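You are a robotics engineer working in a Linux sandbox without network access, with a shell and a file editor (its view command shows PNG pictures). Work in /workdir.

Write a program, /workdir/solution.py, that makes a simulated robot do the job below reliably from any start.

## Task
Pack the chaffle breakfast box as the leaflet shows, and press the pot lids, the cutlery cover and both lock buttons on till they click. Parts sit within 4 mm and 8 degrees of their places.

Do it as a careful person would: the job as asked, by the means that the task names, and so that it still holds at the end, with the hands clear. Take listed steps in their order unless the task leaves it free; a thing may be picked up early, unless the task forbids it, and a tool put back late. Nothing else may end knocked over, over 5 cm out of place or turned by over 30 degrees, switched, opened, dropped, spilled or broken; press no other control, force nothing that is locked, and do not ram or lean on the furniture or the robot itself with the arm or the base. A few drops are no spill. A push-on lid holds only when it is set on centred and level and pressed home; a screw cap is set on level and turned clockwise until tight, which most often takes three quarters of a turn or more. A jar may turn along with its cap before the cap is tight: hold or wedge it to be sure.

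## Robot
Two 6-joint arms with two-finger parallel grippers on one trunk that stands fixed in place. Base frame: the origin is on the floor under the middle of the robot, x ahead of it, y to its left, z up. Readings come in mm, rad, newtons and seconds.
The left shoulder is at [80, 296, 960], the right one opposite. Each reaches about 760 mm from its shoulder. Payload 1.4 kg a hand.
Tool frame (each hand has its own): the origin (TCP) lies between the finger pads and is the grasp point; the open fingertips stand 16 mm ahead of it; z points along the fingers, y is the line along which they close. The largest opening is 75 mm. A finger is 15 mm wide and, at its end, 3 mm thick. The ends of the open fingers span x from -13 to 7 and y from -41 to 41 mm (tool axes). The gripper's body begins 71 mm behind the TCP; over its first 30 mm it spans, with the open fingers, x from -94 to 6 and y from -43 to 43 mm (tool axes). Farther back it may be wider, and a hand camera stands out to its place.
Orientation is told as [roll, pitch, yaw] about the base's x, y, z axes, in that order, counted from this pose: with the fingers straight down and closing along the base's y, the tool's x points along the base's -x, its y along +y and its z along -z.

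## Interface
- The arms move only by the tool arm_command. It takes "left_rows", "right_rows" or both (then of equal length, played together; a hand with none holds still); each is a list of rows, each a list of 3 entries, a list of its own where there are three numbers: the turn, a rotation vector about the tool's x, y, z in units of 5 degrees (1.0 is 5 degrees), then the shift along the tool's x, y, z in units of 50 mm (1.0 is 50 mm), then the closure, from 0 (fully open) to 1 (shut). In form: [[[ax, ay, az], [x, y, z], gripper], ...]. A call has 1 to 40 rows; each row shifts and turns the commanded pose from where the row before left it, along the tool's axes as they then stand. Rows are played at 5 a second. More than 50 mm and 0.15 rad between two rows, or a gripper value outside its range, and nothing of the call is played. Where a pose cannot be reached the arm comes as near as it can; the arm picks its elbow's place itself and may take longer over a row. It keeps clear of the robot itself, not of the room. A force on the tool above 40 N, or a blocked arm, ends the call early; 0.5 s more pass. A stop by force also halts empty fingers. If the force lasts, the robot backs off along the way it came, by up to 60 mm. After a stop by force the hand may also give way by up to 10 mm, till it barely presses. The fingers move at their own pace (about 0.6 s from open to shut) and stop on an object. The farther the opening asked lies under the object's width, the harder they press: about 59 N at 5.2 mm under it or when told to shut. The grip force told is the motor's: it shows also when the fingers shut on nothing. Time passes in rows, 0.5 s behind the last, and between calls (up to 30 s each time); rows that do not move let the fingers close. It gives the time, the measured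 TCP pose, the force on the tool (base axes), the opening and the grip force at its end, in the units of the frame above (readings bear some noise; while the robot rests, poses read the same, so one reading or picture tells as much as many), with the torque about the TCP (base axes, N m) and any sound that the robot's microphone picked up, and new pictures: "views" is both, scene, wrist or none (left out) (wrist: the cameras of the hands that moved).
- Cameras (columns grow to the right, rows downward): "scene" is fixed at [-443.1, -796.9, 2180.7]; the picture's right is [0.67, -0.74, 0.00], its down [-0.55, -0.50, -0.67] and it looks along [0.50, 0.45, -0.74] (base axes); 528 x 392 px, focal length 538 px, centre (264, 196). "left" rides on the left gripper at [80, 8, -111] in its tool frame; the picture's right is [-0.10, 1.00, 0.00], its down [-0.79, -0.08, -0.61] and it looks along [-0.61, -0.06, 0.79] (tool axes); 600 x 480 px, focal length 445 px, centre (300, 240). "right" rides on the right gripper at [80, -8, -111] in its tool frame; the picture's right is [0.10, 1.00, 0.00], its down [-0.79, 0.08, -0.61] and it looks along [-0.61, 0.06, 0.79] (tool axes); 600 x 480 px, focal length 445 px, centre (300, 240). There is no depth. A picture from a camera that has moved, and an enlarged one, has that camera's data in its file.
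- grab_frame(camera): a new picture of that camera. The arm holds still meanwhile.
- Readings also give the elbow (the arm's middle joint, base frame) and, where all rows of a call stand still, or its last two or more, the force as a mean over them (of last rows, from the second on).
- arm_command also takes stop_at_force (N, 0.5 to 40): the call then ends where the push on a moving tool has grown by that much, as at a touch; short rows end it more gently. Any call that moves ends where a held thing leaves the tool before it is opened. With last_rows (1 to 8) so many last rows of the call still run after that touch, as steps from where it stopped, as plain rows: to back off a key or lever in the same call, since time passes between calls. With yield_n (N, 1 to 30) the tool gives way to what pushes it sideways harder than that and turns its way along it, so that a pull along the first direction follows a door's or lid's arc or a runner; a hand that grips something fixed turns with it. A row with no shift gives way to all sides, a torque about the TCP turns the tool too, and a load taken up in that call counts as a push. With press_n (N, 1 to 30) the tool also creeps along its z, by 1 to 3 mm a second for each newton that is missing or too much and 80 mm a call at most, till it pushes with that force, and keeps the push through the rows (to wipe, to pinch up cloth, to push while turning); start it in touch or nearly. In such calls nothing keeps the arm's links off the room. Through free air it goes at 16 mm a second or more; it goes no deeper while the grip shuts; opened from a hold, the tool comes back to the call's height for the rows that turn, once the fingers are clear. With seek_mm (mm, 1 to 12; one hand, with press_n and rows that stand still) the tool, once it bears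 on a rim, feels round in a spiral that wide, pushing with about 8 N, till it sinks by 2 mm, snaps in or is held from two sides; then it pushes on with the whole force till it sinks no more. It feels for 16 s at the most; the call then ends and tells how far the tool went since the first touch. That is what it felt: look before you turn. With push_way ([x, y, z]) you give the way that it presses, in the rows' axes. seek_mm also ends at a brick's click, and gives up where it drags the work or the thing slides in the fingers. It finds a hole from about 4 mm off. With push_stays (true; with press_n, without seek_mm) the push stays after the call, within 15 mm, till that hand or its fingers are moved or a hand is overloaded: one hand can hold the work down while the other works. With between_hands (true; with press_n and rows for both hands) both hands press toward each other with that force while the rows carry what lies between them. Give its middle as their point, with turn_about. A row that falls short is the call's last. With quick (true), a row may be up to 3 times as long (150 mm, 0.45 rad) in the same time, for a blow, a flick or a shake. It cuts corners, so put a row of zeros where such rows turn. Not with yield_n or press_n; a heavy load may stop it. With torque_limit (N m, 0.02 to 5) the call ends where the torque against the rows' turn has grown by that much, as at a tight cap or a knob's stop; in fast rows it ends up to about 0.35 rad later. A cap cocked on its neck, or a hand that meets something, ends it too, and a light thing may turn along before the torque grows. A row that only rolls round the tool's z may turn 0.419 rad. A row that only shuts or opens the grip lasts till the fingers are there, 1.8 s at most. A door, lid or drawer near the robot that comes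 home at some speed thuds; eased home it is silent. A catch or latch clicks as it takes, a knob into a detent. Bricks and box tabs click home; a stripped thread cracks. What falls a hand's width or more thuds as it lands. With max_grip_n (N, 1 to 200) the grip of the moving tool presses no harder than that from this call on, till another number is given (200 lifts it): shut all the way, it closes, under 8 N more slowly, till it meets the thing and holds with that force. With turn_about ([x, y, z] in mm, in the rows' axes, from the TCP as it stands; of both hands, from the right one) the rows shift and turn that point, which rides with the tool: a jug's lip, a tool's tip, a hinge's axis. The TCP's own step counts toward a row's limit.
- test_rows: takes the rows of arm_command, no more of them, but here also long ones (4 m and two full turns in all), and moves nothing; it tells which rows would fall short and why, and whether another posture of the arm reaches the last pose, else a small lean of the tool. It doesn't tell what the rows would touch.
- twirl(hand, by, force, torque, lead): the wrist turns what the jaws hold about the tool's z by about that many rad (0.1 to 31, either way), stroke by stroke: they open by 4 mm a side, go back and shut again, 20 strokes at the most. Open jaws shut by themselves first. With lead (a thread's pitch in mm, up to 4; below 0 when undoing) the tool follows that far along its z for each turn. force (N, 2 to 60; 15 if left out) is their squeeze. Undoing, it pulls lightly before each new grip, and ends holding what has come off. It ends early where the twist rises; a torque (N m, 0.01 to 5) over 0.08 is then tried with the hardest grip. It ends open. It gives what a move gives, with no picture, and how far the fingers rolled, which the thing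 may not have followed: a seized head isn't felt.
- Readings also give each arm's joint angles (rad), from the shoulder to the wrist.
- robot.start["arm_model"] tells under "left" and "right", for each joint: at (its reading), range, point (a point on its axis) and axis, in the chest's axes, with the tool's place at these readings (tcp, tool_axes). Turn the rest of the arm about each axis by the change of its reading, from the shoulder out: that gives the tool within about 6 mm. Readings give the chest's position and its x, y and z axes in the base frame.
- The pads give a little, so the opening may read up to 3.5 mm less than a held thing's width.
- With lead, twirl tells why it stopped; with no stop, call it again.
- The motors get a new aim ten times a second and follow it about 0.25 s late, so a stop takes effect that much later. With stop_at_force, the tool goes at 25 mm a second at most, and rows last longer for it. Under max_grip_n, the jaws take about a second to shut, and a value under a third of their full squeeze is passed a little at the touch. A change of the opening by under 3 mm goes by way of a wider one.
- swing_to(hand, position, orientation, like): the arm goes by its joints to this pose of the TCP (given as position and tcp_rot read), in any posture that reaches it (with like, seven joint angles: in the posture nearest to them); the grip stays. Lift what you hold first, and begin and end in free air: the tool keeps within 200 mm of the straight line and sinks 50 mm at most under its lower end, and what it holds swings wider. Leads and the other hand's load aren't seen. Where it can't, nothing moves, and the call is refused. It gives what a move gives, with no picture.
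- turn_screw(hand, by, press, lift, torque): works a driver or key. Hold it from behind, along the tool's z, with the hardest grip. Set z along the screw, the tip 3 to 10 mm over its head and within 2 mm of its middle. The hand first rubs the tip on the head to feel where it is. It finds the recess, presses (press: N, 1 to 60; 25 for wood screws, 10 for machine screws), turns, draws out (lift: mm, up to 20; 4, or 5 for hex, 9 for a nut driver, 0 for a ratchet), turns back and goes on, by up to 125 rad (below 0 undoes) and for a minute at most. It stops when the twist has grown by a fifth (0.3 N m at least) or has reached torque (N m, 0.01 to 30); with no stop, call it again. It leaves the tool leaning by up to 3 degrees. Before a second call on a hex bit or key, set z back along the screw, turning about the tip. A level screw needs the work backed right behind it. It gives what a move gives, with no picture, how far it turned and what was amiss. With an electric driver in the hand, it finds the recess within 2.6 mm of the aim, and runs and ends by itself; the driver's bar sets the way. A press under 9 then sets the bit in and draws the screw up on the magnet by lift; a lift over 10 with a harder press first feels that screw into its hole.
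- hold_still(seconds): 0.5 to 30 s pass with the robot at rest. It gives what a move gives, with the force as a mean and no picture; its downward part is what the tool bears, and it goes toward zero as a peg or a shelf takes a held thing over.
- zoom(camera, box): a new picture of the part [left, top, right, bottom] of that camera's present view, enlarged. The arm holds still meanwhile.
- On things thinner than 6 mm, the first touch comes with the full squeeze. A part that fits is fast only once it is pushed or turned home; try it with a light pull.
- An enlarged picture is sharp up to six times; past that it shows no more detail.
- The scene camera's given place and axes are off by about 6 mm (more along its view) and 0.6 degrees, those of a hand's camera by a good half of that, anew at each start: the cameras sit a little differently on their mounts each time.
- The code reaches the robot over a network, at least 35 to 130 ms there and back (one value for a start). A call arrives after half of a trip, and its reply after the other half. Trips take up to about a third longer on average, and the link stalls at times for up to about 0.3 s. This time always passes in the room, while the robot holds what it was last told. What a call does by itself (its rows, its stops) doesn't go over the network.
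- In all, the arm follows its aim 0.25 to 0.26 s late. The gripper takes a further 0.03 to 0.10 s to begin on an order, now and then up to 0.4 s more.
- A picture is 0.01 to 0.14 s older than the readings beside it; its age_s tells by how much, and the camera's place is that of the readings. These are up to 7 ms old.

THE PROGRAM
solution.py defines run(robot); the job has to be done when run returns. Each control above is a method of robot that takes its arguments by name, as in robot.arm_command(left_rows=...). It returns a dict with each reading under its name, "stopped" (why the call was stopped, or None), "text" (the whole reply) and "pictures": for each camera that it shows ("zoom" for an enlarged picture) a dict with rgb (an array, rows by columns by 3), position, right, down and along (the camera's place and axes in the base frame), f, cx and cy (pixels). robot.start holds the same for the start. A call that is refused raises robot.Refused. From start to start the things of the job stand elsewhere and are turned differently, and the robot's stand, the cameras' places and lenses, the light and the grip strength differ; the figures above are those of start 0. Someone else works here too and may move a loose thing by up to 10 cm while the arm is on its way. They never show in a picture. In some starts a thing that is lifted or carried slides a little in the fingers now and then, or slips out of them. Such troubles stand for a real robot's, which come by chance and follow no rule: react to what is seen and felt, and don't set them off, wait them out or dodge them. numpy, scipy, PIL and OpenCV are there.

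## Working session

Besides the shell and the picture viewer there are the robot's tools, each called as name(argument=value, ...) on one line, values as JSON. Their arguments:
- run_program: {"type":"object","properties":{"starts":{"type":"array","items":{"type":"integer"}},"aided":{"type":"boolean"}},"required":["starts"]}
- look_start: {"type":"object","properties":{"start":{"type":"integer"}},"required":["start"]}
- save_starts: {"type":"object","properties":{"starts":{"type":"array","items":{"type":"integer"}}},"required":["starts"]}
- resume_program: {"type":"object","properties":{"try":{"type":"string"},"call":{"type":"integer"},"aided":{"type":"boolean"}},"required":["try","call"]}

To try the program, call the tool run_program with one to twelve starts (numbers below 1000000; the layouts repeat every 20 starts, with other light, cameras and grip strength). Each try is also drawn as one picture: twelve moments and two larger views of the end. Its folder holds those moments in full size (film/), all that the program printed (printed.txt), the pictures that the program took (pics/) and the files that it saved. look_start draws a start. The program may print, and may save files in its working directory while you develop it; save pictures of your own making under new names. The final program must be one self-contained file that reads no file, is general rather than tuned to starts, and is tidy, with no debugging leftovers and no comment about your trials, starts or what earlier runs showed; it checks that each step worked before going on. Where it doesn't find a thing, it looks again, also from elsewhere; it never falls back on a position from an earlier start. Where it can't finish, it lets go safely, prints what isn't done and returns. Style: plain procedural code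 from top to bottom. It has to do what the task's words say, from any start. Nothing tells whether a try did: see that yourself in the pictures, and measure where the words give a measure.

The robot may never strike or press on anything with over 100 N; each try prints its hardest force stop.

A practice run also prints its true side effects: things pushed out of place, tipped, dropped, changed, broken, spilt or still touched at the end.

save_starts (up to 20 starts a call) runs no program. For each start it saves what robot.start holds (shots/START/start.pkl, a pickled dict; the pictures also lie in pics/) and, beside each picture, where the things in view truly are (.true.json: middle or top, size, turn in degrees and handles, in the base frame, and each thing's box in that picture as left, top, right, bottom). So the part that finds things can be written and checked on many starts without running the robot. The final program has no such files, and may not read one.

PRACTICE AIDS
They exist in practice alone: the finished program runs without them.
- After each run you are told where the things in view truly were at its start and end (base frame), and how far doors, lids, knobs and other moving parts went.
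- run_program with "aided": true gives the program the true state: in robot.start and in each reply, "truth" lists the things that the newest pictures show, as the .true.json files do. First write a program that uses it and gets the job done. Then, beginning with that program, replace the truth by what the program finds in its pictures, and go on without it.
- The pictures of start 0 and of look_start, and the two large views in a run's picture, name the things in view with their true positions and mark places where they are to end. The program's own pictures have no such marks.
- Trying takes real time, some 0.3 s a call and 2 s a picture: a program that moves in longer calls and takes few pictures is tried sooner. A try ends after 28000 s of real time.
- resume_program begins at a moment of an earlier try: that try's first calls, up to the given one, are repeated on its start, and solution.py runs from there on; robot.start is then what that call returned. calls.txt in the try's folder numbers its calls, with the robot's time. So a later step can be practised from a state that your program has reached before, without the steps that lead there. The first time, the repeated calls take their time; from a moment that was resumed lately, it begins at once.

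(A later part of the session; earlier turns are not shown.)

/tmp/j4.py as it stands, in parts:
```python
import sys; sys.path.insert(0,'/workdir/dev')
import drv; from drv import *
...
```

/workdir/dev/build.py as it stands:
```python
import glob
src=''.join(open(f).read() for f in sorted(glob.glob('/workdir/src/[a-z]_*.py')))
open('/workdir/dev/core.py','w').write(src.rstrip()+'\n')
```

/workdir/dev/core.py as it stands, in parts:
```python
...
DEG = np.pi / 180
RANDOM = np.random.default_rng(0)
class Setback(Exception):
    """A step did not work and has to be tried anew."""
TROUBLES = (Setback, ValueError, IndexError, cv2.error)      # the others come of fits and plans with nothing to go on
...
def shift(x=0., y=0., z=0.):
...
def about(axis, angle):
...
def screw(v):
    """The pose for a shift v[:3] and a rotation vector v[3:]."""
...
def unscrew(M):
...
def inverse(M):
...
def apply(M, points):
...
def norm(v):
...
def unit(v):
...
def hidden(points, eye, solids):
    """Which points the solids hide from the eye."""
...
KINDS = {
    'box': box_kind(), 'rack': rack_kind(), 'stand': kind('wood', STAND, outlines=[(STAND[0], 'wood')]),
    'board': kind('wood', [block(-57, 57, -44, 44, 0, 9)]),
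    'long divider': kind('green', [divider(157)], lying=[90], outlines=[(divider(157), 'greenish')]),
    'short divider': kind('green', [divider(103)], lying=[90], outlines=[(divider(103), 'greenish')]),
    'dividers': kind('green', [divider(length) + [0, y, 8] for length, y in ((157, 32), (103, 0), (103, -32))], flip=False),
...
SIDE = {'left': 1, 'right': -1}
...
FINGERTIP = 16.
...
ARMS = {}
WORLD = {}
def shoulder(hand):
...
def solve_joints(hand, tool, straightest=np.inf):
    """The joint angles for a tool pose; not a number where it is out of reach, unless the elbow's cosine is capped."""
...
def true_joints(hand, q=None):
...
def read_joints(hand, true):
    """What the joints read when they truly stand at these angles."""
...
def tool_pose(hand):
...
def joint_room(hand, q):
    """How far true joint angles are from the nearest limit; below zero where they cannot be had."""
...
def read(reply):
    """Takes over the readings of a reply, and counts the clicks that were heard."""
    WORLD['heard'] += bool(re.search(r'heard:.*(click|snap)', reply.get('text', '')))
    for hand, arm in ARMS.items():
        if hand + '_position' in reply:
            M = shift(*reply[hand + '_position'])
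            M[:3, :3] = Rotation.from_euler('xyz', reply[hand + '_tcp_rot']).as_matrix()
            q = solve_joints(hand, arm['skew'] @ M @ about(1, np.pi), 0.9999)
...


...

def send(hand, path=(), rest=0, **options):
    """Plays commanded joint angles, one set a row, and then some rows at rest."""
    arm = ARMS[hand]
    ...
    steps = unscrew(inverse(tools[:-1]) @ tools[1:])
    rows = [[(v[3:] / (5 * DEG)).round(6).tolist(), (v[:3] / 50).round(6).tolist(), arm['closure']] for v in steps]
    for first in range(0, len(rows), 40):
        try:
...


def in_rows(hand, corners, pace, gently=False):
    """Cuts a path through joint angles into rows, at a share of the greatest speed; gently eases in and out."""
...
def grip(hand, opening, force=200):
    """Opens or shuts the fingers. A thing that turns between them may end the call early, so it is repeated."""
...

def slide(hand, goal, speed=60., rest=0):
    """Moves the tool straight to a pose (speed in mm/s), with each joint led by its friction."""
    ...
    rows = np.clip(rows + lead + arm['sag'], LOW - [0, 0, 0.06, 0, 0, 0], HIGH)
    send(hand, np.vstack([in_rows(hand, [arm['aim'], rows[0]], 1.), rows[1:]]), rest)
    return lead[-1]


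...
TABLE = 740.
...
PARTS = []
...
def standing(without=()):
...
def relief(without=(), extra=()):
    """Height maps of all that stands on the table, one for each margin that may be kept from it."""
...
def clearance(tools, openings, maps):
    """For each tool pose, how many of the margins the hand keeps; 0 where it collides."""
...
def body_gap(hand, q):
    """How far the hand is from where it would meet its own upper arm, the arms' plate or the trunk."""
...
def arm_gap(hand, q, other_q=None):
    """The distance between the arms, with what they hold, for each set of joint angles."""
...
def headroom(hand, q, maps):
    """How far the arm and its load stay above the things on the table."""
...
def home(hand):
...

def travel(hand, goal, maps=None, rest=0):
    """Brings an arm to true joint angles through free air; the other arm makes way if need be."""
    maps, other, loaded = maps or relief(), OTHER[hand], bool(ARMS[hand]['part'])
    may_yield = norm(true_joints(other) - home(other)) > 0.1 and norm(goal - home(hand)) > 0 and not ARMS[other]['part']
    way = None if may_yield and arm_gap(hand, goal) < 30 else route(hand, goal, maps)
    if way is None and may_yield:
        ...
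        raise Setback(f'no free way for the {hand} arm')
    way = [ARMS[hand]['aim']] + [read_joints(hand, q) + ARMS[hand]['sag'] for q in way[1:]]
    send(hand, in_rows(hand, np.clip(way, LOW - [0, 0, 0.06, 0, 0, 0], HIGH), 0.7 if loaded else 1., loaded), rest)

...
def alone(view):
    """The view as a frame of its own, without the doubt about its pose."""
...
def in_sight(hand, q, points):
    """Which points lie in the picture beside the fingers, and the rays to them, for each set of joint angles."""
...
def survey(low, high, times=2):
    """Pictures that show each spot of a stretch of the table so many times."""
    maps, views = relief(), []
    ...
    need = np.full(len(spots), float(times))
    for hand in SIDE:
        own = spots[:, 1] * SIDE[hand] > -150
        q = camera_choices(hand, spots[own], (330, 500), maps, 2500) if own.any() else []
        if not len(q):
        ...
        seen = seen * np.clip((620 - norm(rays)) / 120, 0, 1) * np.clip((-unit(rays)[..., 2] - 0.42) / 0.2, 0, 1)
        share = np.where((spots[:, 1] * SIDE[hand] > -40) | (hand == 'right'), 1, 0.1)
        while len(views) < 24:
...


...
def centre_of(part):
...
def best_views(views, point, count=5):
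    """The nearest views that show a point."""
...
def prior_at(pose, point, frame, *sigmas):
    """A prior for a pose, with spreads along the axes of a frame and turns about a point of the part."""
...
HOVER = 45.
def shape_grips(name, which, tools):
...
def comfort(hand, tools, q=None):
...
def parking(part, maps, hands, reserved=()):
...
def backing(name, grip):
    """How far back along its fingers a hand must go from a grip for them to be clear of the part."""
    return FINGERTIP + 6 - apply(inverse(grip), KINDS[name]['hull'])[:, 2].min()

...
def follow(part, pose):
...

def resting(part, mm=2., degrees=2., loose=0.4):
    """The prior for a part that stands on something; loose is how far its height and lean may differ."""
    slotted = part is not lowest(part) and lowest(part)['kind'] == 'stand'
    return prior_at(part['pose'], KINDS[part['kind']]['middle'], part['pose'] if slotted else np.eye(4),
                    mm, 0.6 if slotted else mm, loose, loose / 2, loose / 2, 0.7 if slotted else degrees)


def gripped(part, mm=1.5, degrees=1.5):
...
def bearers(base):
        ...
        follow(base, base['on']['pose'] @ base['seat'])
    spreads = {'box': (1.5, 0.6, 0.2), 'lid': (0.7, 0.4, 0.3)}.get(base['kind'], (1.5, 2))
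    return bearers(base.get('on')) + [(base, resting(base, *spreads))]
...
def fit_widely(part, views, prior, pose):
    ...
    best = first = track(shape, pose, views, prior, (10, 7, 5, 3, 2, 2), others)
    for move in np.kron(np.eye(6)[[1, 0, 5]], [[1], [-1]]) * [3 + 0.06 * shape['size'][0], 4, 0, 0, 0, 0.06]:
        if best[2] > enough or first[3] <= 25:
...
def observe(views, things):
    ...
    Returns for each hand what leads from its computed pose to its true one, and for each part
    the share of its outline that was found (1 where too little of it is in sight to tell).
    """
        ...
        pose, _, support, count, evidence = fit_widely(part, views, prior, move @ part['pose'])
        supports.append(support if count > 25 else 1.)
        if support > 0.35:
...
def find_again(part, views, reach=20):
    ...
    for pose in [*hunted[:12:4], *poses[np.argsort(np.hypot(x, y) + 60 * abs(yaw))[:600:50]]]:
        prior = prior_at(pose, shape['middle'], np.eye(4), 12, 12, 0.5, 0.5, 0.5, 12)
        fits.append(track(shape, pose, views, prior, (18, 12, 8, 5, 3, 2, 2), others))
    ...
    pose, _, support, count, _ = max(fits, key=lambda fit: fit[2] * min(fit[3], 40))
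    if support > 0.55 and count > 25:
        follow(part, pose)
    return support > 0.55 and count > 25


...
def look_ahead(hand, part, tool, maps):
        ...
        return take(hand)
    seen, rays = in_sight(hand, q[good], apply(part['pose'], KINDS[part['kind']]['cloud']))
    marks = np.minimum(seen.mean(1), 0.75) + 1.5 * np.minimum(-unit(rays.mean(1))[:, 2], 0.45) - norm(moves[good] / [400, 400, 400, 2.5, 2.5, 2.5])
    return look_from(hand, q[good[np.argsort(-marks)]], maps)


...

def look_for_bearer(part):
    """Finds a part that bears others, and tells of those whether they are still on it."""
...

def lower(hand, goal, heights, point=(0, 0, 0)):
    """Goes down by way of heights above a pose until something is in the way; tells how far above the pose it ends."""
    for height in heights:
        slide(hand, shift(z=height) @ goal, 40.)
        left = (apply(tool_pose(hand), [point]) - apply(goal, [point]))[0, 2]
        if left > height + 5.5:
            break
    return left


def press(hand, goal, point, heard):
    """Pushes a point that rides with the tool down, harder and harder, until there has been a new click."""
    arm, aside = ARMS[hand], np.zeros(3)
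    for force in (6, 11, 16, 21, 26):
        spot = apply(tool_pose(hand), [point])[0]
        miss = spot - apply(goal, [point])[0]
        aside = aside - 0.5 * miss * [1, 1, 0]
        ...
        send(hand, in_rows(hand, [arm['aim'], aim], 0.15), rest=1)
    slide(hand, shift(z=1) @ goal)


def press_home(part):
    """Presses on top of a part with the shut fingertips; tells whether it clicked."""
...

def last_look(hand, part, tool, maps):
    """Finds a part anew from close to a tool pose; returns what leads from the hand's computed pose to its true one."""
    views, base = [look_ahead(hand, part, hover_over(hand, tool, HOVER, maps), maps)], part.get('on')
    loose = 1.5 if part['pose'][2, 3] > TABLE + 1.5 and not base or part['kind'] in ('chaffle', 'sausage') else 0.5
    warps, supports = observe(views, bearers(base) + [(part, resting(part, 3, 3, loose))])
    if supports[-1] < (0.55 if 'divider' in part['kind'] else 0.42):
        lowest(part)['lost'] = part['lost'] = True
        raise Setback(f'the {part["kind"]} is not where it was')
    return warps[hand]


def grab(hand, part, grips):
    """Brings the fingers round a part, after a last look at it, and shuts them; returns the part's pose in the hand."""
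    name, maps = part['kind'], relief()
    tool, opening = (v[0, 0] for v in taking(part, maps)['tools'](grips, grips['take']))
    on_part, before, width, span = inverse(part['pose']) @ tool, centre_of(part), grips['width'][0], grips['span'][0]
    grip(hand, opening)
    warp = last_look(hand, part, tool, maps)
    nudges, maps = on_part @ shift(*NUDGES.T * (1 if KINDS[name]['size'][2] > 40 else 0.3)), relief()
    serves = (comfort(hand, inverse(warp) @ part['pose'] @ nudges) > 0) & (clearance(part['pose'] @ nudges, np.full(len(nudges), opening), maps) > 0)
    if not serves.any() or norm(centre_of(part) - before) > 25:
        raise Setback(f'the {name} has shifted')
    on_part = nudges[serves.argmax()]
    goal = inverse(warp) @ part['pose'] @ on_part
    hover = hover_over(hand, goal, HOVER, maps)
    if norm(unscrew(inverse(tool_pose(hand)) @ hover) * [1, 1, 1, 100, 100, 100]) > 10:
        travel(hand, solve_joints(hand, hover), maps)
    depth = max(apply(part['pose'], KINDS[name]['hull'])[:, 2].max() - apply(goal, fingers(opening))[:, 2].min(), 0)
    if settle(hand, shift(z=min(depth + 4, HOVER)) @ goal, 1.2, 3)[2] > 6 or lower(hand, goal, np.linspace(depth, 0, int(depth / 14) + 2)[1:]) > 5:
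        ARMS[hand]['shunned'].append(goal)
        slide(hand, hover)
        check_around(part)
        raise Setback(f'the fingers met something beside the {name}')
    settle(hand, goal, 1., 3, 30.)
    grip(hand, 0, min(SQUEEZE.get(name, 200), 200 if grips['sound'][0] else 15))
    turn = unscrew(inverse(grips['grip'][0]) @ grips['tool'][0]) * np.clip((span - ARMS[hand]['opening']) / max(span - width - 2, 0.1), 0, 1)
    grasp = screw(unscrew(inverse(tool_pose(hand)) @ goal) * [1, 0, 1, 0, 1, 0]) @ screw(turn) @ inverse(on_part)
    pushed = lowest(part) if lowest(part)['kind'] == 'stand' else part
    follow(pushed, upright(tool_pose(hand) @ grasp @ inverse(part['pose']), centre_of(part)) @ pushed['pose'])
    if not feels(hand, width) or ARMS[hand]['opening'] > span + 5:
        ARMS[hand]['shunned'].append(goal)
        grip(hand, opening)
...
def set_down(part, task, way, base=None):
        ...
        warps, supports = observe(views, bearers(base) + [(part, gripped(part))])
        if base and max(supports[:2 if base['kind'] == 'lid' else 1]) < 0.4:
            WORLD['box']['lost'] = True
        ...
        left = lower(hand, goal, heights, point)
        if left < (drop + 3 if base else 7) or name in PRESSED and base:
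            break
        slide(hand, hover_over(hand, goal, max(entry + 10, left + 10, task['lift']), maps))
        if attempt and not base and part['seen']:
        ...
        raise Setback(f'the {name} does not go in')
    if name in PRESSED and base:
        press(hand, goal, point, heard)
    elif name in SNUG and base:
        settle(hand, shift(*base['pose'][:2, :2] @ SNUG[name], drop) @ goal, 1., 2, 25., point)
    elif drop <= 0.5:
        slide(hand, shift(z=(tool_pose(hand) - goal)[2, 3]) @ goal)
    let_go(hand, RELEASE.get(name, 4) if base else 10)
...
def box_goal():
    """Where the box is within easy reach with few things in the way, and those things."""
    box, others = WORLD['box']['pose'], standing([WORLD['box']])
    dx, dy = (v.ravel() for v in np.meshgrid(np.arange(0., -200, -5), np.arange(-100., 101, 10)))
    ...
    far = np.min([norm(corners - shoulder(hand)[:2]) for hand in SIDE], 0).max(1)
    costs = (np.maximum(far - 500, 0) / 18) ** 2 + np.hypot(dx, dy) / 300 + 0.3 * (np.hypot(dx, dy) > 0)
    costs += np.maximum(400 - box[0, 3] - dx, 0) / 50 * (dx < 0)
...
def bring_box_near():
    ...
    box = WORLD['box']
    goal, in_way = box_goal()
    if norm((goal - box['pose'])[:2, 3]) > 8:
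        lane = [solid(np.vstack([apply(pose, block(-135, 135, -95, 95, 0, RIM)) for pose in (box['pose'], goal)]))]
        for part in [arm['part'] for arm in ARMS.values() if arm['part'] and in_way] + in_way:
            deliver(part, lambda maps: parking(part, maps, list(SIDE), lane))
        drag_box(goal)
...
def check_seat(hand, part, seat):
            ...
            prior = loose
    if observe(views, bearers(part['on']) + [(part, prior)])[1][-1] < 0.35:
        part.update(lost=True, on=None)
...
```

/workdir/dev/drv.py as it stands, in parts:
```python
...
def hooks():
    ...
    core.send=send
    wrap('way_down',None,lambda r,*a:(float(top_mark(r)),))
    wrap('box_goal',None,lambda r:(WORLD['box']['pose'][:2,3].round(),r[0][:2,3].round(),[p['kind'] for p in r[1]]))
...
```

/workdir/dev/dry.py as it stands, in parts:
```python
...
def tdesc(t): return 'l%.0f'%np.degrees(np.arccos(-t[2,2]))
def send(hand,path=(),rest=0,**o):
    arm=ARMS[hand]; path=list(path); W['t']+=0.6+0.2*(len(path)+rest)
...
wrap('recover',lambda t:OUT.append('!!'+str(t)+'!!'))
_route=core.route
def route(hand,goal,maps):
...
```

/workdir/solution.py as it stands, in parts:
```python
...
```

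```bash
cd /workdir; cp -r src /tmp/src_023; cat > /tmp/p1.py <<'E'
import sys; sys.path.insert(0,'/workdir/dev')
from ed import *
# --- closing along a move
sub('c_arm','''def send(hand, path=(), rest=0, **options):
    """Plays commanded joint angles, one set a row, and then some rows at rest."""''','''def send(hand, path=(), rest=0, closing=0., **options):
    """Plays commanded joint angles, one set a row, and then some rows at rest; the fingers close by so many mm meanwhile."""''')
sub('c_arm','''    rows = [[(v[3:] / (5 * DEG)).round(6).tolist(), (v[:3] / 50).round(6).tolist(), arm['closure']] for v in steps]
''','''    closures = np.clip(arm['closure'] + np.linspace(0, closing / FULL_OPENING, len(steps)), 0, 1).tolist()
    rows = [[(v[3:] / (5 * DEG)).round(6).tolist(), (v[:3] / 50).round(6).tolist(), closure] for v, closure in zip(steps, closures)]
    arm['closure'] = closures[-1]
''')
sub('c_arm','def slide(hand, goal, speed=60., rest=0):','def slide(hand, goal, speed=60., **options):')
sub('c_arm',"rows[1:]]), rest)\n    return lead[-1]","rows[1:]]), **options)\n    return lead[-1]")
# --- rest near the stretched elbow
sub('d_space','''    """Brings an arm to true joint angles through free air; the other arm makes way if need be."""''','''    """Brings an arm to true joint angles through free air; the other arm makes way if need be.

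    An arm that is or was nearly stretched takes longer to come to rest.
    """''')
sub('d_space','''    way = [ARMS[hand]['aim']] + [read_joints(hand, q) + ARMS[hand]['sag'] for q in way[1:]]
    send(hand, in_rows(hand, np.clip(way, LOW - [0, 0, 0.06, 0, 0, 0], HIGH), 0.7 if loaded else 1., loaded), rest)''','''    stretched = min(q[2] for q in way) < 0.95
    way = np.clip([ARMS[hand]['aim']] + [read_joints(hand, q) + ARMS[hand]['sag'] for q in way[1:]], LOW - [0, 0, 0.06, 0, 0, 0], HIGH)
    send(hand, in_rows(hand, way, 0.7 if loaded or stretched else 1., loaded or stretched), rest * (7 if stretched else 1))''')
sub('d_space','''def travel(hand, goal, maps=None, rest=0):''','''def stand_aside(hand):
    """Takes a hand out of the middle; what it holds keeps its lean."""
    maps, goal = relief(), home(hand)
    if ARMS[hand]['part']:
        tools = about(2, SIDE[hand] * (true_joints(hand)[0] - goal[0]) + RANDOM.normal(size=300) * 0.3) @ tool_pose(hand)
        tools[:, :3, 3] = RANDOM.uniform([300, 380, 850], [450, 520, 980], (300, 3)) * [1, SIDE[hand], 1]
        q = solve_joints(hand, tools)
        q = q[joint_room(hand, q) > 0.05]
        q = q[(headroom(hand, q, maps) > 20) & (body_gap(hand, q) > 5)]
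        goal = min(q, key=lambda angles: norm(angles - goal), default=true_joints(hand))
    travel(hand, goal, maps)


def travel(hand, goal, maps=None, rest=0):''')
# --- survey only with free hands
sub('f_looking','''    for hand in SIDE:
        own = spots[:, 1] * SIDE[hand] > -150
''','''    hands = [hand for hand in SIDE if not ARMS[hand]['part']]
    for hand in hands:
        own = spots[:, 1] * SIDE[hand] > (-150 if len(hands) > 1 else -400)
''')
sub('f_looking',"(hand == 'right'), 1, 0.1)","(hand == hands[-1]), 1, 0.1)")
sub('f_looking','''    """Pictures that show each spot of a stretch of the table so many times."""''','''    """Pictures from the free hands that show each spot of a stretch of the table so many times."""''')
# --- leaning dividers
put('i_observing','resting','''
def resting(part, mm=2., degrees=2., loose=0.4):
    """The prior for a part that stands on something; loose is how far its height and lean may differ."""
    if part.get('on') and part['on']['kind'] == 'stand':
        return prior_at(part['pose'], np.zeros(3), part['pose'], mm, 0.8, loose, 6, loose / 2, 0.8)
    return prior_at(part['pose'], KINDS[part['kind']]['middle'], np.eye(4), mm, mm, loose, loose / 2, loose / 2, degrees)
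''')
sub('i_observing',"{'box': (1.5, 0.6, 0.2), 'lid': (0.7, 0.4, 0.3)}","{'box': (1.5, 0.6, 0.2), 'stand': (1.5, 2, 0.1), 'lid': (0.7, 0.4, 0.3)}")
sub('i_observing',"for move in np.kron(np.eye(6)[[1, 0, 5]], [[1], [-1]]) * [3 + 0.06 * shape['size'][0], 4, 0, 0, 0, 0.06]:",
"for move in np.kron(np.eye(6)[[3, 1, 0, 5][('divider' not in part['kind']):]], [[1], [-1]]) * [3 + 0.06 * shape['size'][0], 4, 0, 0.17, 0, 0.06]:")
sub('i_observing',"prior_at(pose, shape['middle'], np.eye(4), 12, 12, 0.5, 0.5, 0.5, 12)","prior_at(pose, shape['middle'], np.eye(4), 12, 12, 0.2, 0.05, 0.05, 12)")
sub('i_observing',"the share of its outline that was found (1 where too little of it is in sight to tell).","the share of its outline that was found (not a number where too little of it is in sight to tell).")
sub('i_observing',"supports.append(support if count > 25 else 1.)","supports.append(support if count > 25 else np.nan)")
sub('j_handling',"if base and max(supports[:2 if","if base and np.max(supports[:2 if")
E
python3 /tmp/p1.py; grep -n "slide(.*rest\|slide(hand, [^)]*, [0-9.]*, [0-9]" src/*.py; cat /tmp/j4.py | head -40
```

```text
import sys; sys.path.insert(0,'/workdir/dev')
import drv; from drv import *
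load_state('/workdir/states/start5/state.pkl')
run='/workdir/runs/023_start25'; E=entries(run)
st=[p for p in PARTS if p['kind']=='stand'][0]
for p in PARTS:
    if 'divider' in p['kind']: p['on']=st
print(st['pose'].round(3)); print([(inverse(st['pose'])@r['pose'])[:3,3].round(1) for r in riders(st)])
follow(st,shift(633,154,740)@about(2,(-70.8)*DEG))
views=[view_of(E[i]) for i in range(49,54)]
sh=with_riders(st)
for pr in (weights(10,10,0.3,0.05,0.05,5),weights(10,10,3,3,3,5)):
    f=track(sh,st['pose'],views,pr,(10,7,5,3,2,2)); print(sd(f[0]),f[2:4])
f=track(sh,st['pose'],views,weights(10,10,0.3,0.05,0.05,5),(10,7,5,3,2,2)); follow(st,f[0])
ch=min((p for p in PARTS if p['kind']=='chaffle'),key=lambda p:norm(centre_of(p)-centre_of(st))); ch['on']=st
sh=with_riders(st); ims=[]
for i in (54,60,66,72,83):
    v=view_of(E[i]); h='left'; q=true_joints(h); C=v['pose']; res=[]
    for j in range(6):
        for d in np.arange(-8,8.1,2):
            dq=np.zeros(6); dq[j]=d*DEG*(0.4 if j<3 else 1)
            C2=links(h,q+dq)[6]@mount(h); start=C@inverse(C2)@st['pose']
            f=track(sh,start,alone(v),weights(8,8,8,3,3,3),(12,8,5,3,2,2)); res.append((f[2],f[3],f[0]))
    s,c,P=max(res,key=lambda r:r[0]); C2=st['pose']@inverse(P)@C; T2=C2@inverse(mount(h))
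    print(i,'%.2f'%s,c,'tool err',sd(inverse(links(h,q)[6])@T2),'dq',np.degrees(solve_joints(h,T2)-q).round(1))
    ims.append(cv2.resize(draw(v,[(sh,P)]),(400,320)))
cv2.imwrite('/tmp/m.png',np.hstack(ims)[...,::-1])
```

```bash
cd /workdir; cat > /tmp/p2.py <<'E'
import sys; sys.path.insert(0,'/workdir/dev')
from ed import *
sub('i_observing','''    if support > 0.55 and count > 25:
        follow(part, pose)
    return support > 0.55 and count > 25
''','''    found = support > (0.42 if part['kind'] == 'stand' else 0.55) and count > 25
    if found:
        follow(part, pose)
    return found
''')
put('i_observing','look_for_bearer','''
def refit_riders(part, views):
    """Fits what sits loosely on a part, each by itself, and notes which are not there any more."""
    for rider in [rider for rider in riders(part) if not rider.get('done')]:
        pose, _, support, count, _ = fit_widely(rider, views, resting(rider, 3, 3, 1), rider['pose'])
        rider['lost'] = support < 0.5 and count > 25
        if support > 0.5:
            follow(rider, pose)


def look_for_bearer(part):
    """Finds a part that bears others, and tells of those whether they are still on it."""
    for _ in range(3):
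        views = best_views(survey(*surroundings(part), 3), centre_of(part), 4)
        if views and (find_again(part, views, 15) or find_again(part, views, 70) or fit_part(part, views, resting(part))[2] > 0.55):
            return refit_riders(part, views)
    if part['kind'] != 'stand':
        raise Setback(f'the {part["kind"]} is not to be seen')
''')
sub('i_observing','''    seen, rays = in_sight(hand, q[good], apply(part['pose'], KINDS[part['kind']]['cloud']))
    marks = np.minimum(seen.mean(1), 0.75) + 1.5 * np.minimum(-unit(rays.mean(1))[:, 2], 0.45) - norm(moves[good] / [400, 400, 400, 2.5, 2.5, 2.5])
    return look_from(hand, q[good[np.argsort(-marks)]], maps)
''','''    points = apply(part['pose'], KINDS[part['kind']]['cloud']) + [0, 0, 1]
    seen, rays = in_sight(hand, q[good], points)
    marks = 1.5 * np.minimum(-unit(rays.mean(1))[:, 2], 0.45) - norm(moves[good] / [400, 400, 400, 2.5, 2.5, 2.5])
    some, others = np.argsort(-marks - np.minimum(seen.mean(1), 0.75))[:150:3], around(part)
    shown = np.array([(seen[k] & ~hidden(points, points[0] - rays[k, 0], others)).mean() for k in some])
    return look_from(hand, q[good[some[np.argsort(-marks[some] - np.minimum(shown, 0.75))]]], maps)
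''')
put('j_handling','lower','''
def lower(hand, goal, heights, point=(0, 0, 0)):
    """Goes down by way of heights above a pose until something is in the way; tells how far above the pose it ends.

    Where the tool stays behind, it is asked once more, since that may be the joints' friction alone.
    """
    for height in heights:
        for beyond in (0, 3):
            slide(hand, shift(z=height - beyond) @ goal, 40.)
            left = (apply(tool_pose(hand), [point]) - apply(goal, [point]))[0, 2]
            if left < max(height, -1) + 4.5:
                break
        if left > height + 5.5:
            break
    return left
''')
put('j_handling','last_look','''
def last_look(hand, part, tool, maps):
    """Finds a part anew from close to a tool pose; returns what leads from the hand's computed pose to its true one.

    A fair fit is trusted only after the part has been looked for from elsewhere.
    """
    views, base = [look_ahead(hand, part, hover_over(hand, tool, HOVER, maps), maps)], part.get('on')
    loose = 1.5 if part['pose'][2, 3] > TABLE + 1.5 and not base or part['kind'] in ('chaffle', 'sausage') else 0.5
    warps, supports = observe(views, bearers(base) + [(part, resting(part, 3, 3, loose))])
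    part['doubted'] = not part.get('doubted') and not supports[-1] > (0.55 if base or part['kind'] in ('box', 'cheese pot') else 0.72)
    if part['doubted'] or supports[-1] < 0.42:
        lowest(part)['lost'] = part['lost'] = True
        raise Setback(f'the {part["kind"]} is not where it was')
    return warps[hand]


def tip_in(hand, part, pose, grips, maps):
    """Closes slanting fingers while they draw back, so that a part tips about its foot and comes to lie between them.

    The pose is the part's as the arm reckons. Returns its pose in the hand.
    """
    name, start, count = part['kind'], tool_pose(hand), 2000
    moves = RANDOM.normal(size=(count, 6)) * [8, 0, 10, 0.1, 0.2, 0.1] * RANDOM.choice([0.3, 1], (count, 1))
    tools, poses, along = start @ screw(moves * [0, 0, 0, 1, 1, 1]), np.tile(np.eye(4), (count, 1, 1)), grips['grip'][0, 0, 3]
    across = tools[:, :3, 1] * np.sign(start[:3, 1] @ pose[:3, 1])
    level = unit(np.cross(across, [0, 0, 1]))
    poses[:, :3] = np.stack([level, across, np.cross(level, across), apply(pose, [[along, 0, 0]]) - along * level], -1)
    poses[:, 2, 3] += abs(across[:, 2]) * grips['width'][0] / 2
    tools[:, :3, 3] = apply(poses, [grips['grip'][0, :3, 3]])[:, 0] + moves[:, :3] @ start[:3, :3].T
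    held = shape_grips(name, np.zeros(count, int), inverse(poses) @ tools)
    tools = poses @ held['grip']
    marks = held['mark'] + np.minimum(backing(name, held['grip']), 45) / 10 - norm(unscrew(inverse(start) @ tools) / [40, 40, 40, 0.4, 0.4, 0.4])
    marks[(comfort(hand, tools) < 0.05) | (clearance(tools, held['width'], maps) < 2)] = -np.inf
    if not np.isfinite(marks.max()):
        return None
    grip(hand, ARMS[hand]['opening'], 15)
    with contextlib.suppress(Setback):
        slide(hand, tools[marks.argmax()], 25., closing=ARMS[hand]['opening'] - grips['width'][0] - 6)
    slide(hand, tools[marks.argmax()], 25.)
    return inverse(tool_pose(hand)) @ poses[marks.argmax()]
''')
sub('h_grips',"return FINGERTIP + 6 - apply(inverse(grip), KINDS[name]['hull'])[:, 2].min()","return FINGERTIP + 6 - apply(inverse(grip), KINDS[name]['hull'])[..., 2].min(-1)")
E
python3 /tmp/p2.py; python3 dev/build.py; cat > /tmp/k6.py <<'E'
import sys; sys.path.insert(0,'/workdir/dev')
import drv; from drv import *
load_state('/workdir/states/start5/state.pkl')
run='/workdir/runs/023_start25'; E=entries(run)
st=[p for p in PARTS if p['kind']=='stand'][0]
for p in PARTS:
    if 'divider' in p['kind']: p['on']=st
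follow(st,shift(640,150,740)@about(2,(-66)*DEG))
views=core.best_views([view_of(E[i]) for i in range(49,54)],centre_of(st),4)
t=time.time(); print(core.find_again(st,views,15),sd(st['pose']),core.fit_part(st,views,core.resting(st))[2:4]); core.refit_riders(st,views); print(time.time()-t)
for r in riders(st): print(r['lost'],sd(inverse(st['pose'])@r['pose']),core.fit_part(r,views,core.resting(r))[2:4])
print(core.fit_part(st,views,core.resting(st))[2:4])
cv2.imwrite('/tmp/m.png',np.hstack([draw(v,[(with_riders(st),st['pose'])]) for v in views[:3]])[...,::-1])
E
python3 /tmp/k6.py
```

```text
True [637.1 155.3 739.9   0.   -0.  -70.7] (np.float64(0.5488854157454468), 694)
3.118783712387085
False [ 0.1 30.6  6.6 -4.   0.1  0.2] (np.float64(1.0), 203)
False [ 0.1 -0.6  7.8  8.5  0.   0. ] (np.float64(0.9258827348031214), 134)
False [ -0.2 -32.8   7.5   8.5   0.1   0.1] (np.float64(0.9805194805194806), 154)
(np.float64(0.9260966017793861), 679)
```

```bash
cd /workdir; cat > /tmp/p3.py <<'E'
import sys; sys.path.insert(0,'/workdir/dev')
from ed import *
sub('j_handling',"The pose is the part's as the arm reckons. Returns its pose in the hand.","The pose is the part's as the arm reckons. Returns the tool's new pose and its pose on the part; none if there is no room.")
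sub('j_handling',"    return inverse(tool_pose(hand)) @ poses[marks.argmax()]\n","    return tools[marks.argmax()], held['grip'][marks.argmax()]\n")
sub('j_handling','''    grip(hand, 0, min(SQUEEZE.get(name, 200), 200 if grips['sound'][0] else 15))
    turn = unscrew(inverse(grips['grip'][0]) @ grips['tool'][0]) * np.clip((span - ARMS[hand]['opening']) / max(span - width - 2, 0.1), 0, 1)
''','''    turn = unscrew(inverse(grips['grip'][0]) @ grips['tool'][0])
    if name in ('chaffle', 'ice pack') and abs(goal[2, 1]) > 0.25 and part['pose'][2, 2] > 0.98 and not part.get('on'):
        goal, on_part, turn = tip_in(hand, part, goal @ inverse(on_part), grips, relief([part])) or (goal, on_part, turn)
    grip(hand, 0, min(SQUEEZE.get(name, 200), 200 if grips['sound'][0] else 15))
    turn = turn * np.clip((span - ARMS[hand]['opening']) / max(span - width - 2, 0.1), 0, 1)
''')
sub('j_handling',"Returns the tool's new pose and its pose on the part; none if there is no room.","Returns the tool's new pose, its pose on the part and the slant that is left;\n    none if there is no room.")
sub('j_handling',"held['grip'][marks.argmax()]\n","held['grip'][marks.argmax()], np.zeros(6)\n")
sub('j_handling',"ARMS[hand]['opening'] > span + 5:\n        ARMS[hand]['shunned']","ARMS[hand]['opening'] > span + (2.5 if grips['sound'][0] else 5):\n        ARMS[hand]['shunned']")
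sub('j_handling','''        if left < (drop + 3 if base else 7) or name in PRESSED and base:
            break
''','''        if name in PRESSED and base and (left < entry - 4 or attempt):
            left = press(hand, goal, point, heard) - 1
        if left < (drop + 3 if base else 7) or WORLD['heard'] > heard and name in PRESSED:
            break
''')
sub('j_handling','''    if name in PRESSED and base:
        press(hand, goal, point, heard)
    elif name in SNUG and base:''','''    if name in SNUG and base:''')
sub('j_handling',"    elif drop <= 0.5:\n","    elif drop <= 0.5 and not (name in PRESSED and base):\n")
sub('j_handling','''    """Pushes a point that rides with the tool down, harder and harder, until there has been a new click."""''','''    """Pushes a point that rides with the tool down, harder and harder, until there has been a new click; tells how high it stays."""''')
sub('j_handling','''    slide(hand, shift(z=1) @ goal)


def press_home''','''    left = (apply(tool_pose(hand), [point]) - apply(goal, [point]))[0, 2]
    slide(hand, shift(z=1) @ goal)
    return left


def press_home''')
sub('k_job',"box, others = WORLD['box']['pose'], standing([WORLD['box']])","box, others = WORLD['box']['pose'], [part for part in standing() if lowest(part) is not WORLD['box']]")
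sub('k_job',"+ 0.3 * (np.hypot(dx, dy) > 0)","+ (3 if riders(WORLD['box']) else 0.3) * (np.hypot(dx, dy) > 0)")
sub('k_job','''    goal, in_way = box_goal()
    if norm((goal - box['pose'])[:2, 3]) > 8:
''','''    goal, in_way = box_goal()
    if riders(box):
        box['place'] = box['pose']
    if norm((goal - box['pose'])[:2, 3]) > 8:
''')
sub('k_job','''    for hand, arm in ARMS.items():
        if not arm['part'] and arm_gap(hand, true_joints(hand)) < 60:
            travel(hand, home(hand))
''','''    for hand, arm in sorted(ARMS.items(), key=lambda item: bool(item[1]['part'])):
        if any(part.get('lost') for part in PARTS) if arm['part'] else arm_gap(hand, true_joints(hand)) < 60:
            stand_aside(hand)
''')
sub('k_job',"    if observe(views, bearers(part['on']) + [(part, prior)])[1][-1] < 0.35:","    if observe(views, bearers(part['on']) + [(part, prior)])[1][-1] < 0.35:")
E
python3 /tmp/p3.py; python3 dev/build.py
python3 - <<'E'
import re
p='/workdir/dev/drv.py'; s=open(p).read()
s=s.replace("    wrap('way_down'","    wrap('tip_in',lambda h,p,P,g,m:(),lambda r,h,p,P,g,m:(None,) if r is None else (tdesc(r[0]),r[1][:3,3].round(),'opening',ARMS[h]['opening'],(tool_pose(h)-r[0])[:3,3].round(1)))\n    wrap('refit_riders',None,lambda r,p,v:[(x['lost'],round(float(unscrew(inverse(p['pose'])@x['pose'])[3]/DEG))) for x in riders(p) if not x.get('done')])\n    wrap('way_down'")
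s+='''
def far(robot,kinds=('chaffle','ice pack'),least=660,seed=None):
    """pick the farthest parts and park them"""
    try:
        prepare(robot)
        if seed is not None: core.RANDOM.bit_generator.state=np.random.default_rng(seed).bit_generator.state
        LIMIT[0]=WORLD['t']+400; res=[]
        for p in list(PARTS):
            d=min(norm((centre_of(p)-shoulder(h))[:2]) for h in SIDE)
            if p['kind'] in kinds and d>least and not p.get('done'):
                L('##### FAR',p['kind'],d); n=SETBACKS[0]
                try: core.persist(core.deliver,p,lambda maps:core.parking(p,maps,list(SIDE)),tries=3); res.append((p['kind'],round(d),'ok',SETBACKS[0]-n))
                except TROUBLES as e: L('GIVING UP',str(e)); res.append((p['kind'],round(d),str(e))); core.make_safe(); p['lost']=False
        print(res)
    except TimeUp: print('time up')
    except Exception: L(traceback.format_exc()[-1500:]); print('FAILED')
'''
open(p,'w').write(s)
E
sed -i 's/def press(h,g,p,heard): WORLD\[.heard.\]+=1/def press(h,g,p,heard): WORLD["heard"]+=1; return 0./; s/^def send(hand,path=(),rest=0,\*\*o):/def send(hand,path=(),rest=0,closing=0,**o):/' dev/dry.py
cat >> dev/dry.py <<'E'
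E
python3 - <<'E'
p='/workdir/dev/dry.py'; s=open(p).read()
s=s.replace("_route=core.route","_ti=core.tip_in\ndef tip_in(h,p,P,g,m):\n    t0=tool_pose(h); r=_ti(h,p,P,g,m); OUT.append('<tip none>' if r is None else '<tip l%.0f r%.0f->%.0f at%s->%s move%s back%.0f->%.0f>'%(np.degrees(np.arccos(-r[0][2,2])),np.degrees(np.arcsin(t0[2,1])),np.degrees(np.arcsin(r[0][2,1])),g['grip'][0][:3,3].round(),r[1][:3,3].round(),(r[0]-t0)[:3,3].round(),core.backing(p['kind'],g['grip'][0]),core.backing(p['kind'],r[1]))); return r\ncore.tip_in=tip_in\n_route=core.route",1)
open(p,'w').write(s)
E
cd dev; (python3 dry.py 6,19,3 > /tmp/d1.txt &  python3 dry.py 1,12,8 > /tmp/d2.txt; wait); cat /tmp/d1.txt /tmp/d2.txt
```

```text
start6 t683 cpu74 -1: gRl1 parkl1 gLl3 parkl3 gRl8 parkl8 gRl6 parkl6 gLl23 drag145/0 | 0lo: gLl50 drag38/18 gLl45 seatl45 | 4sa: gLl40 HO seatl15d3 | 9ch: gLl54~56 <tip l52 r44->46 at[11.  0. 36.]->[ 4.  0. 24.] move[ -9.   7. -15.] back38->49> parkl26 gLl0 seatl1
start19 t766 cpu71 -1: gLl0 parkl0 gRl1 parkl1 gRl3 parkl3 gRl2 drag150/0 | 0lo: gLl64~17 drag44/-1 gLl63 seatl63 | 1sh: gLl59 HO seatl40 | 2sh: gLl64 HO HO seatl40 | 5ic: gLl59 parkl58 gLl20 seatl20d22 | 9ch: gLl57~54 <tip l54 r-50->-51 at[ 1.  0. 34.]->[ 3.  0. 27.] move[ -6. -13. -12.] back37->44> parkl21 gLl9 seatl8
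start3 t766 cpu86 -1: gRl2 parkl2 gRl1 parkl1 gRl4 parkl4 gRl7 parkl7 gRl17 parkl17 gRl1 drag141/0 | 0lo: gRl62 HO seatl27 | 1sh: gRl65 HO seatl38 | 3sa: gLl11 HO seatl13 | 5ic: gLl64~53 <tip l61 r40->39 at[ 3.  0. 36.]->[ 4.  0. 31.] move[ -7. -12.  -4.] back62->67> HO seatl19d21
start1 t719 cpu78 -1: gRl2 parkl2 gLl3 parkl3 gLl1 parkl1 gRl14 parkl14 gRl23 drag135/0 | 0lo: gLl21~10 drag28/18 gLl53 seatl53 | 5ic: gLl56 HO seatl53d24 | 9ch: gLl61~51 <tip l59 r34->32 at[ 4.  0. 33.]->[ 4.  0. 30.] move[-7. -9. -4.] back40->47> parkl52 gLl7 seatl7
start12 t719 cpu63 -1: gRl7 parkl7 gLl0 parkl0 gLl2 parkl2 gLl0 drag107/0 | 0lo: gLl32~11 drag41/-8 gLl55 seatl55 | 5ic: gLl65~50 <tip l63 r42->47 at[30.  0. 36.]->[12.  0. 33.] move[  3. -28.  -4.] back44->59> parkl48 gLl19 seatl19d23
start8 t728 cpu68 -1: gRl1 parkl1 gRl1 parkl1 gLl0 parkl0 gRl10 parkl10 gLl11 drag129/0 | 0lo: gLl13 drag33/20 gLl40 seatl40 | 5ic: gLl64~47 <tip l61 r-38->-38 at[-3.  0. 38.]->[-4.  0. 32.] move[-6. 13. -6.] back61->66> HO seatl55d25 | 9ch: gLl61~34 <tip l59 r-31->-30 at[ 6.  0. 36.]->[ 4.  0. 33.] move[-7. 11. -4.] back41->45> parkl53 gRl2 seatl2
```

```bash
cd /workdir
printf "import sys; sys.path.insert(0,'/workdir/dev'); import drv\ndef run(robot): drv.far(robot)\n" > solution.py
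```

```text
(no output)
```

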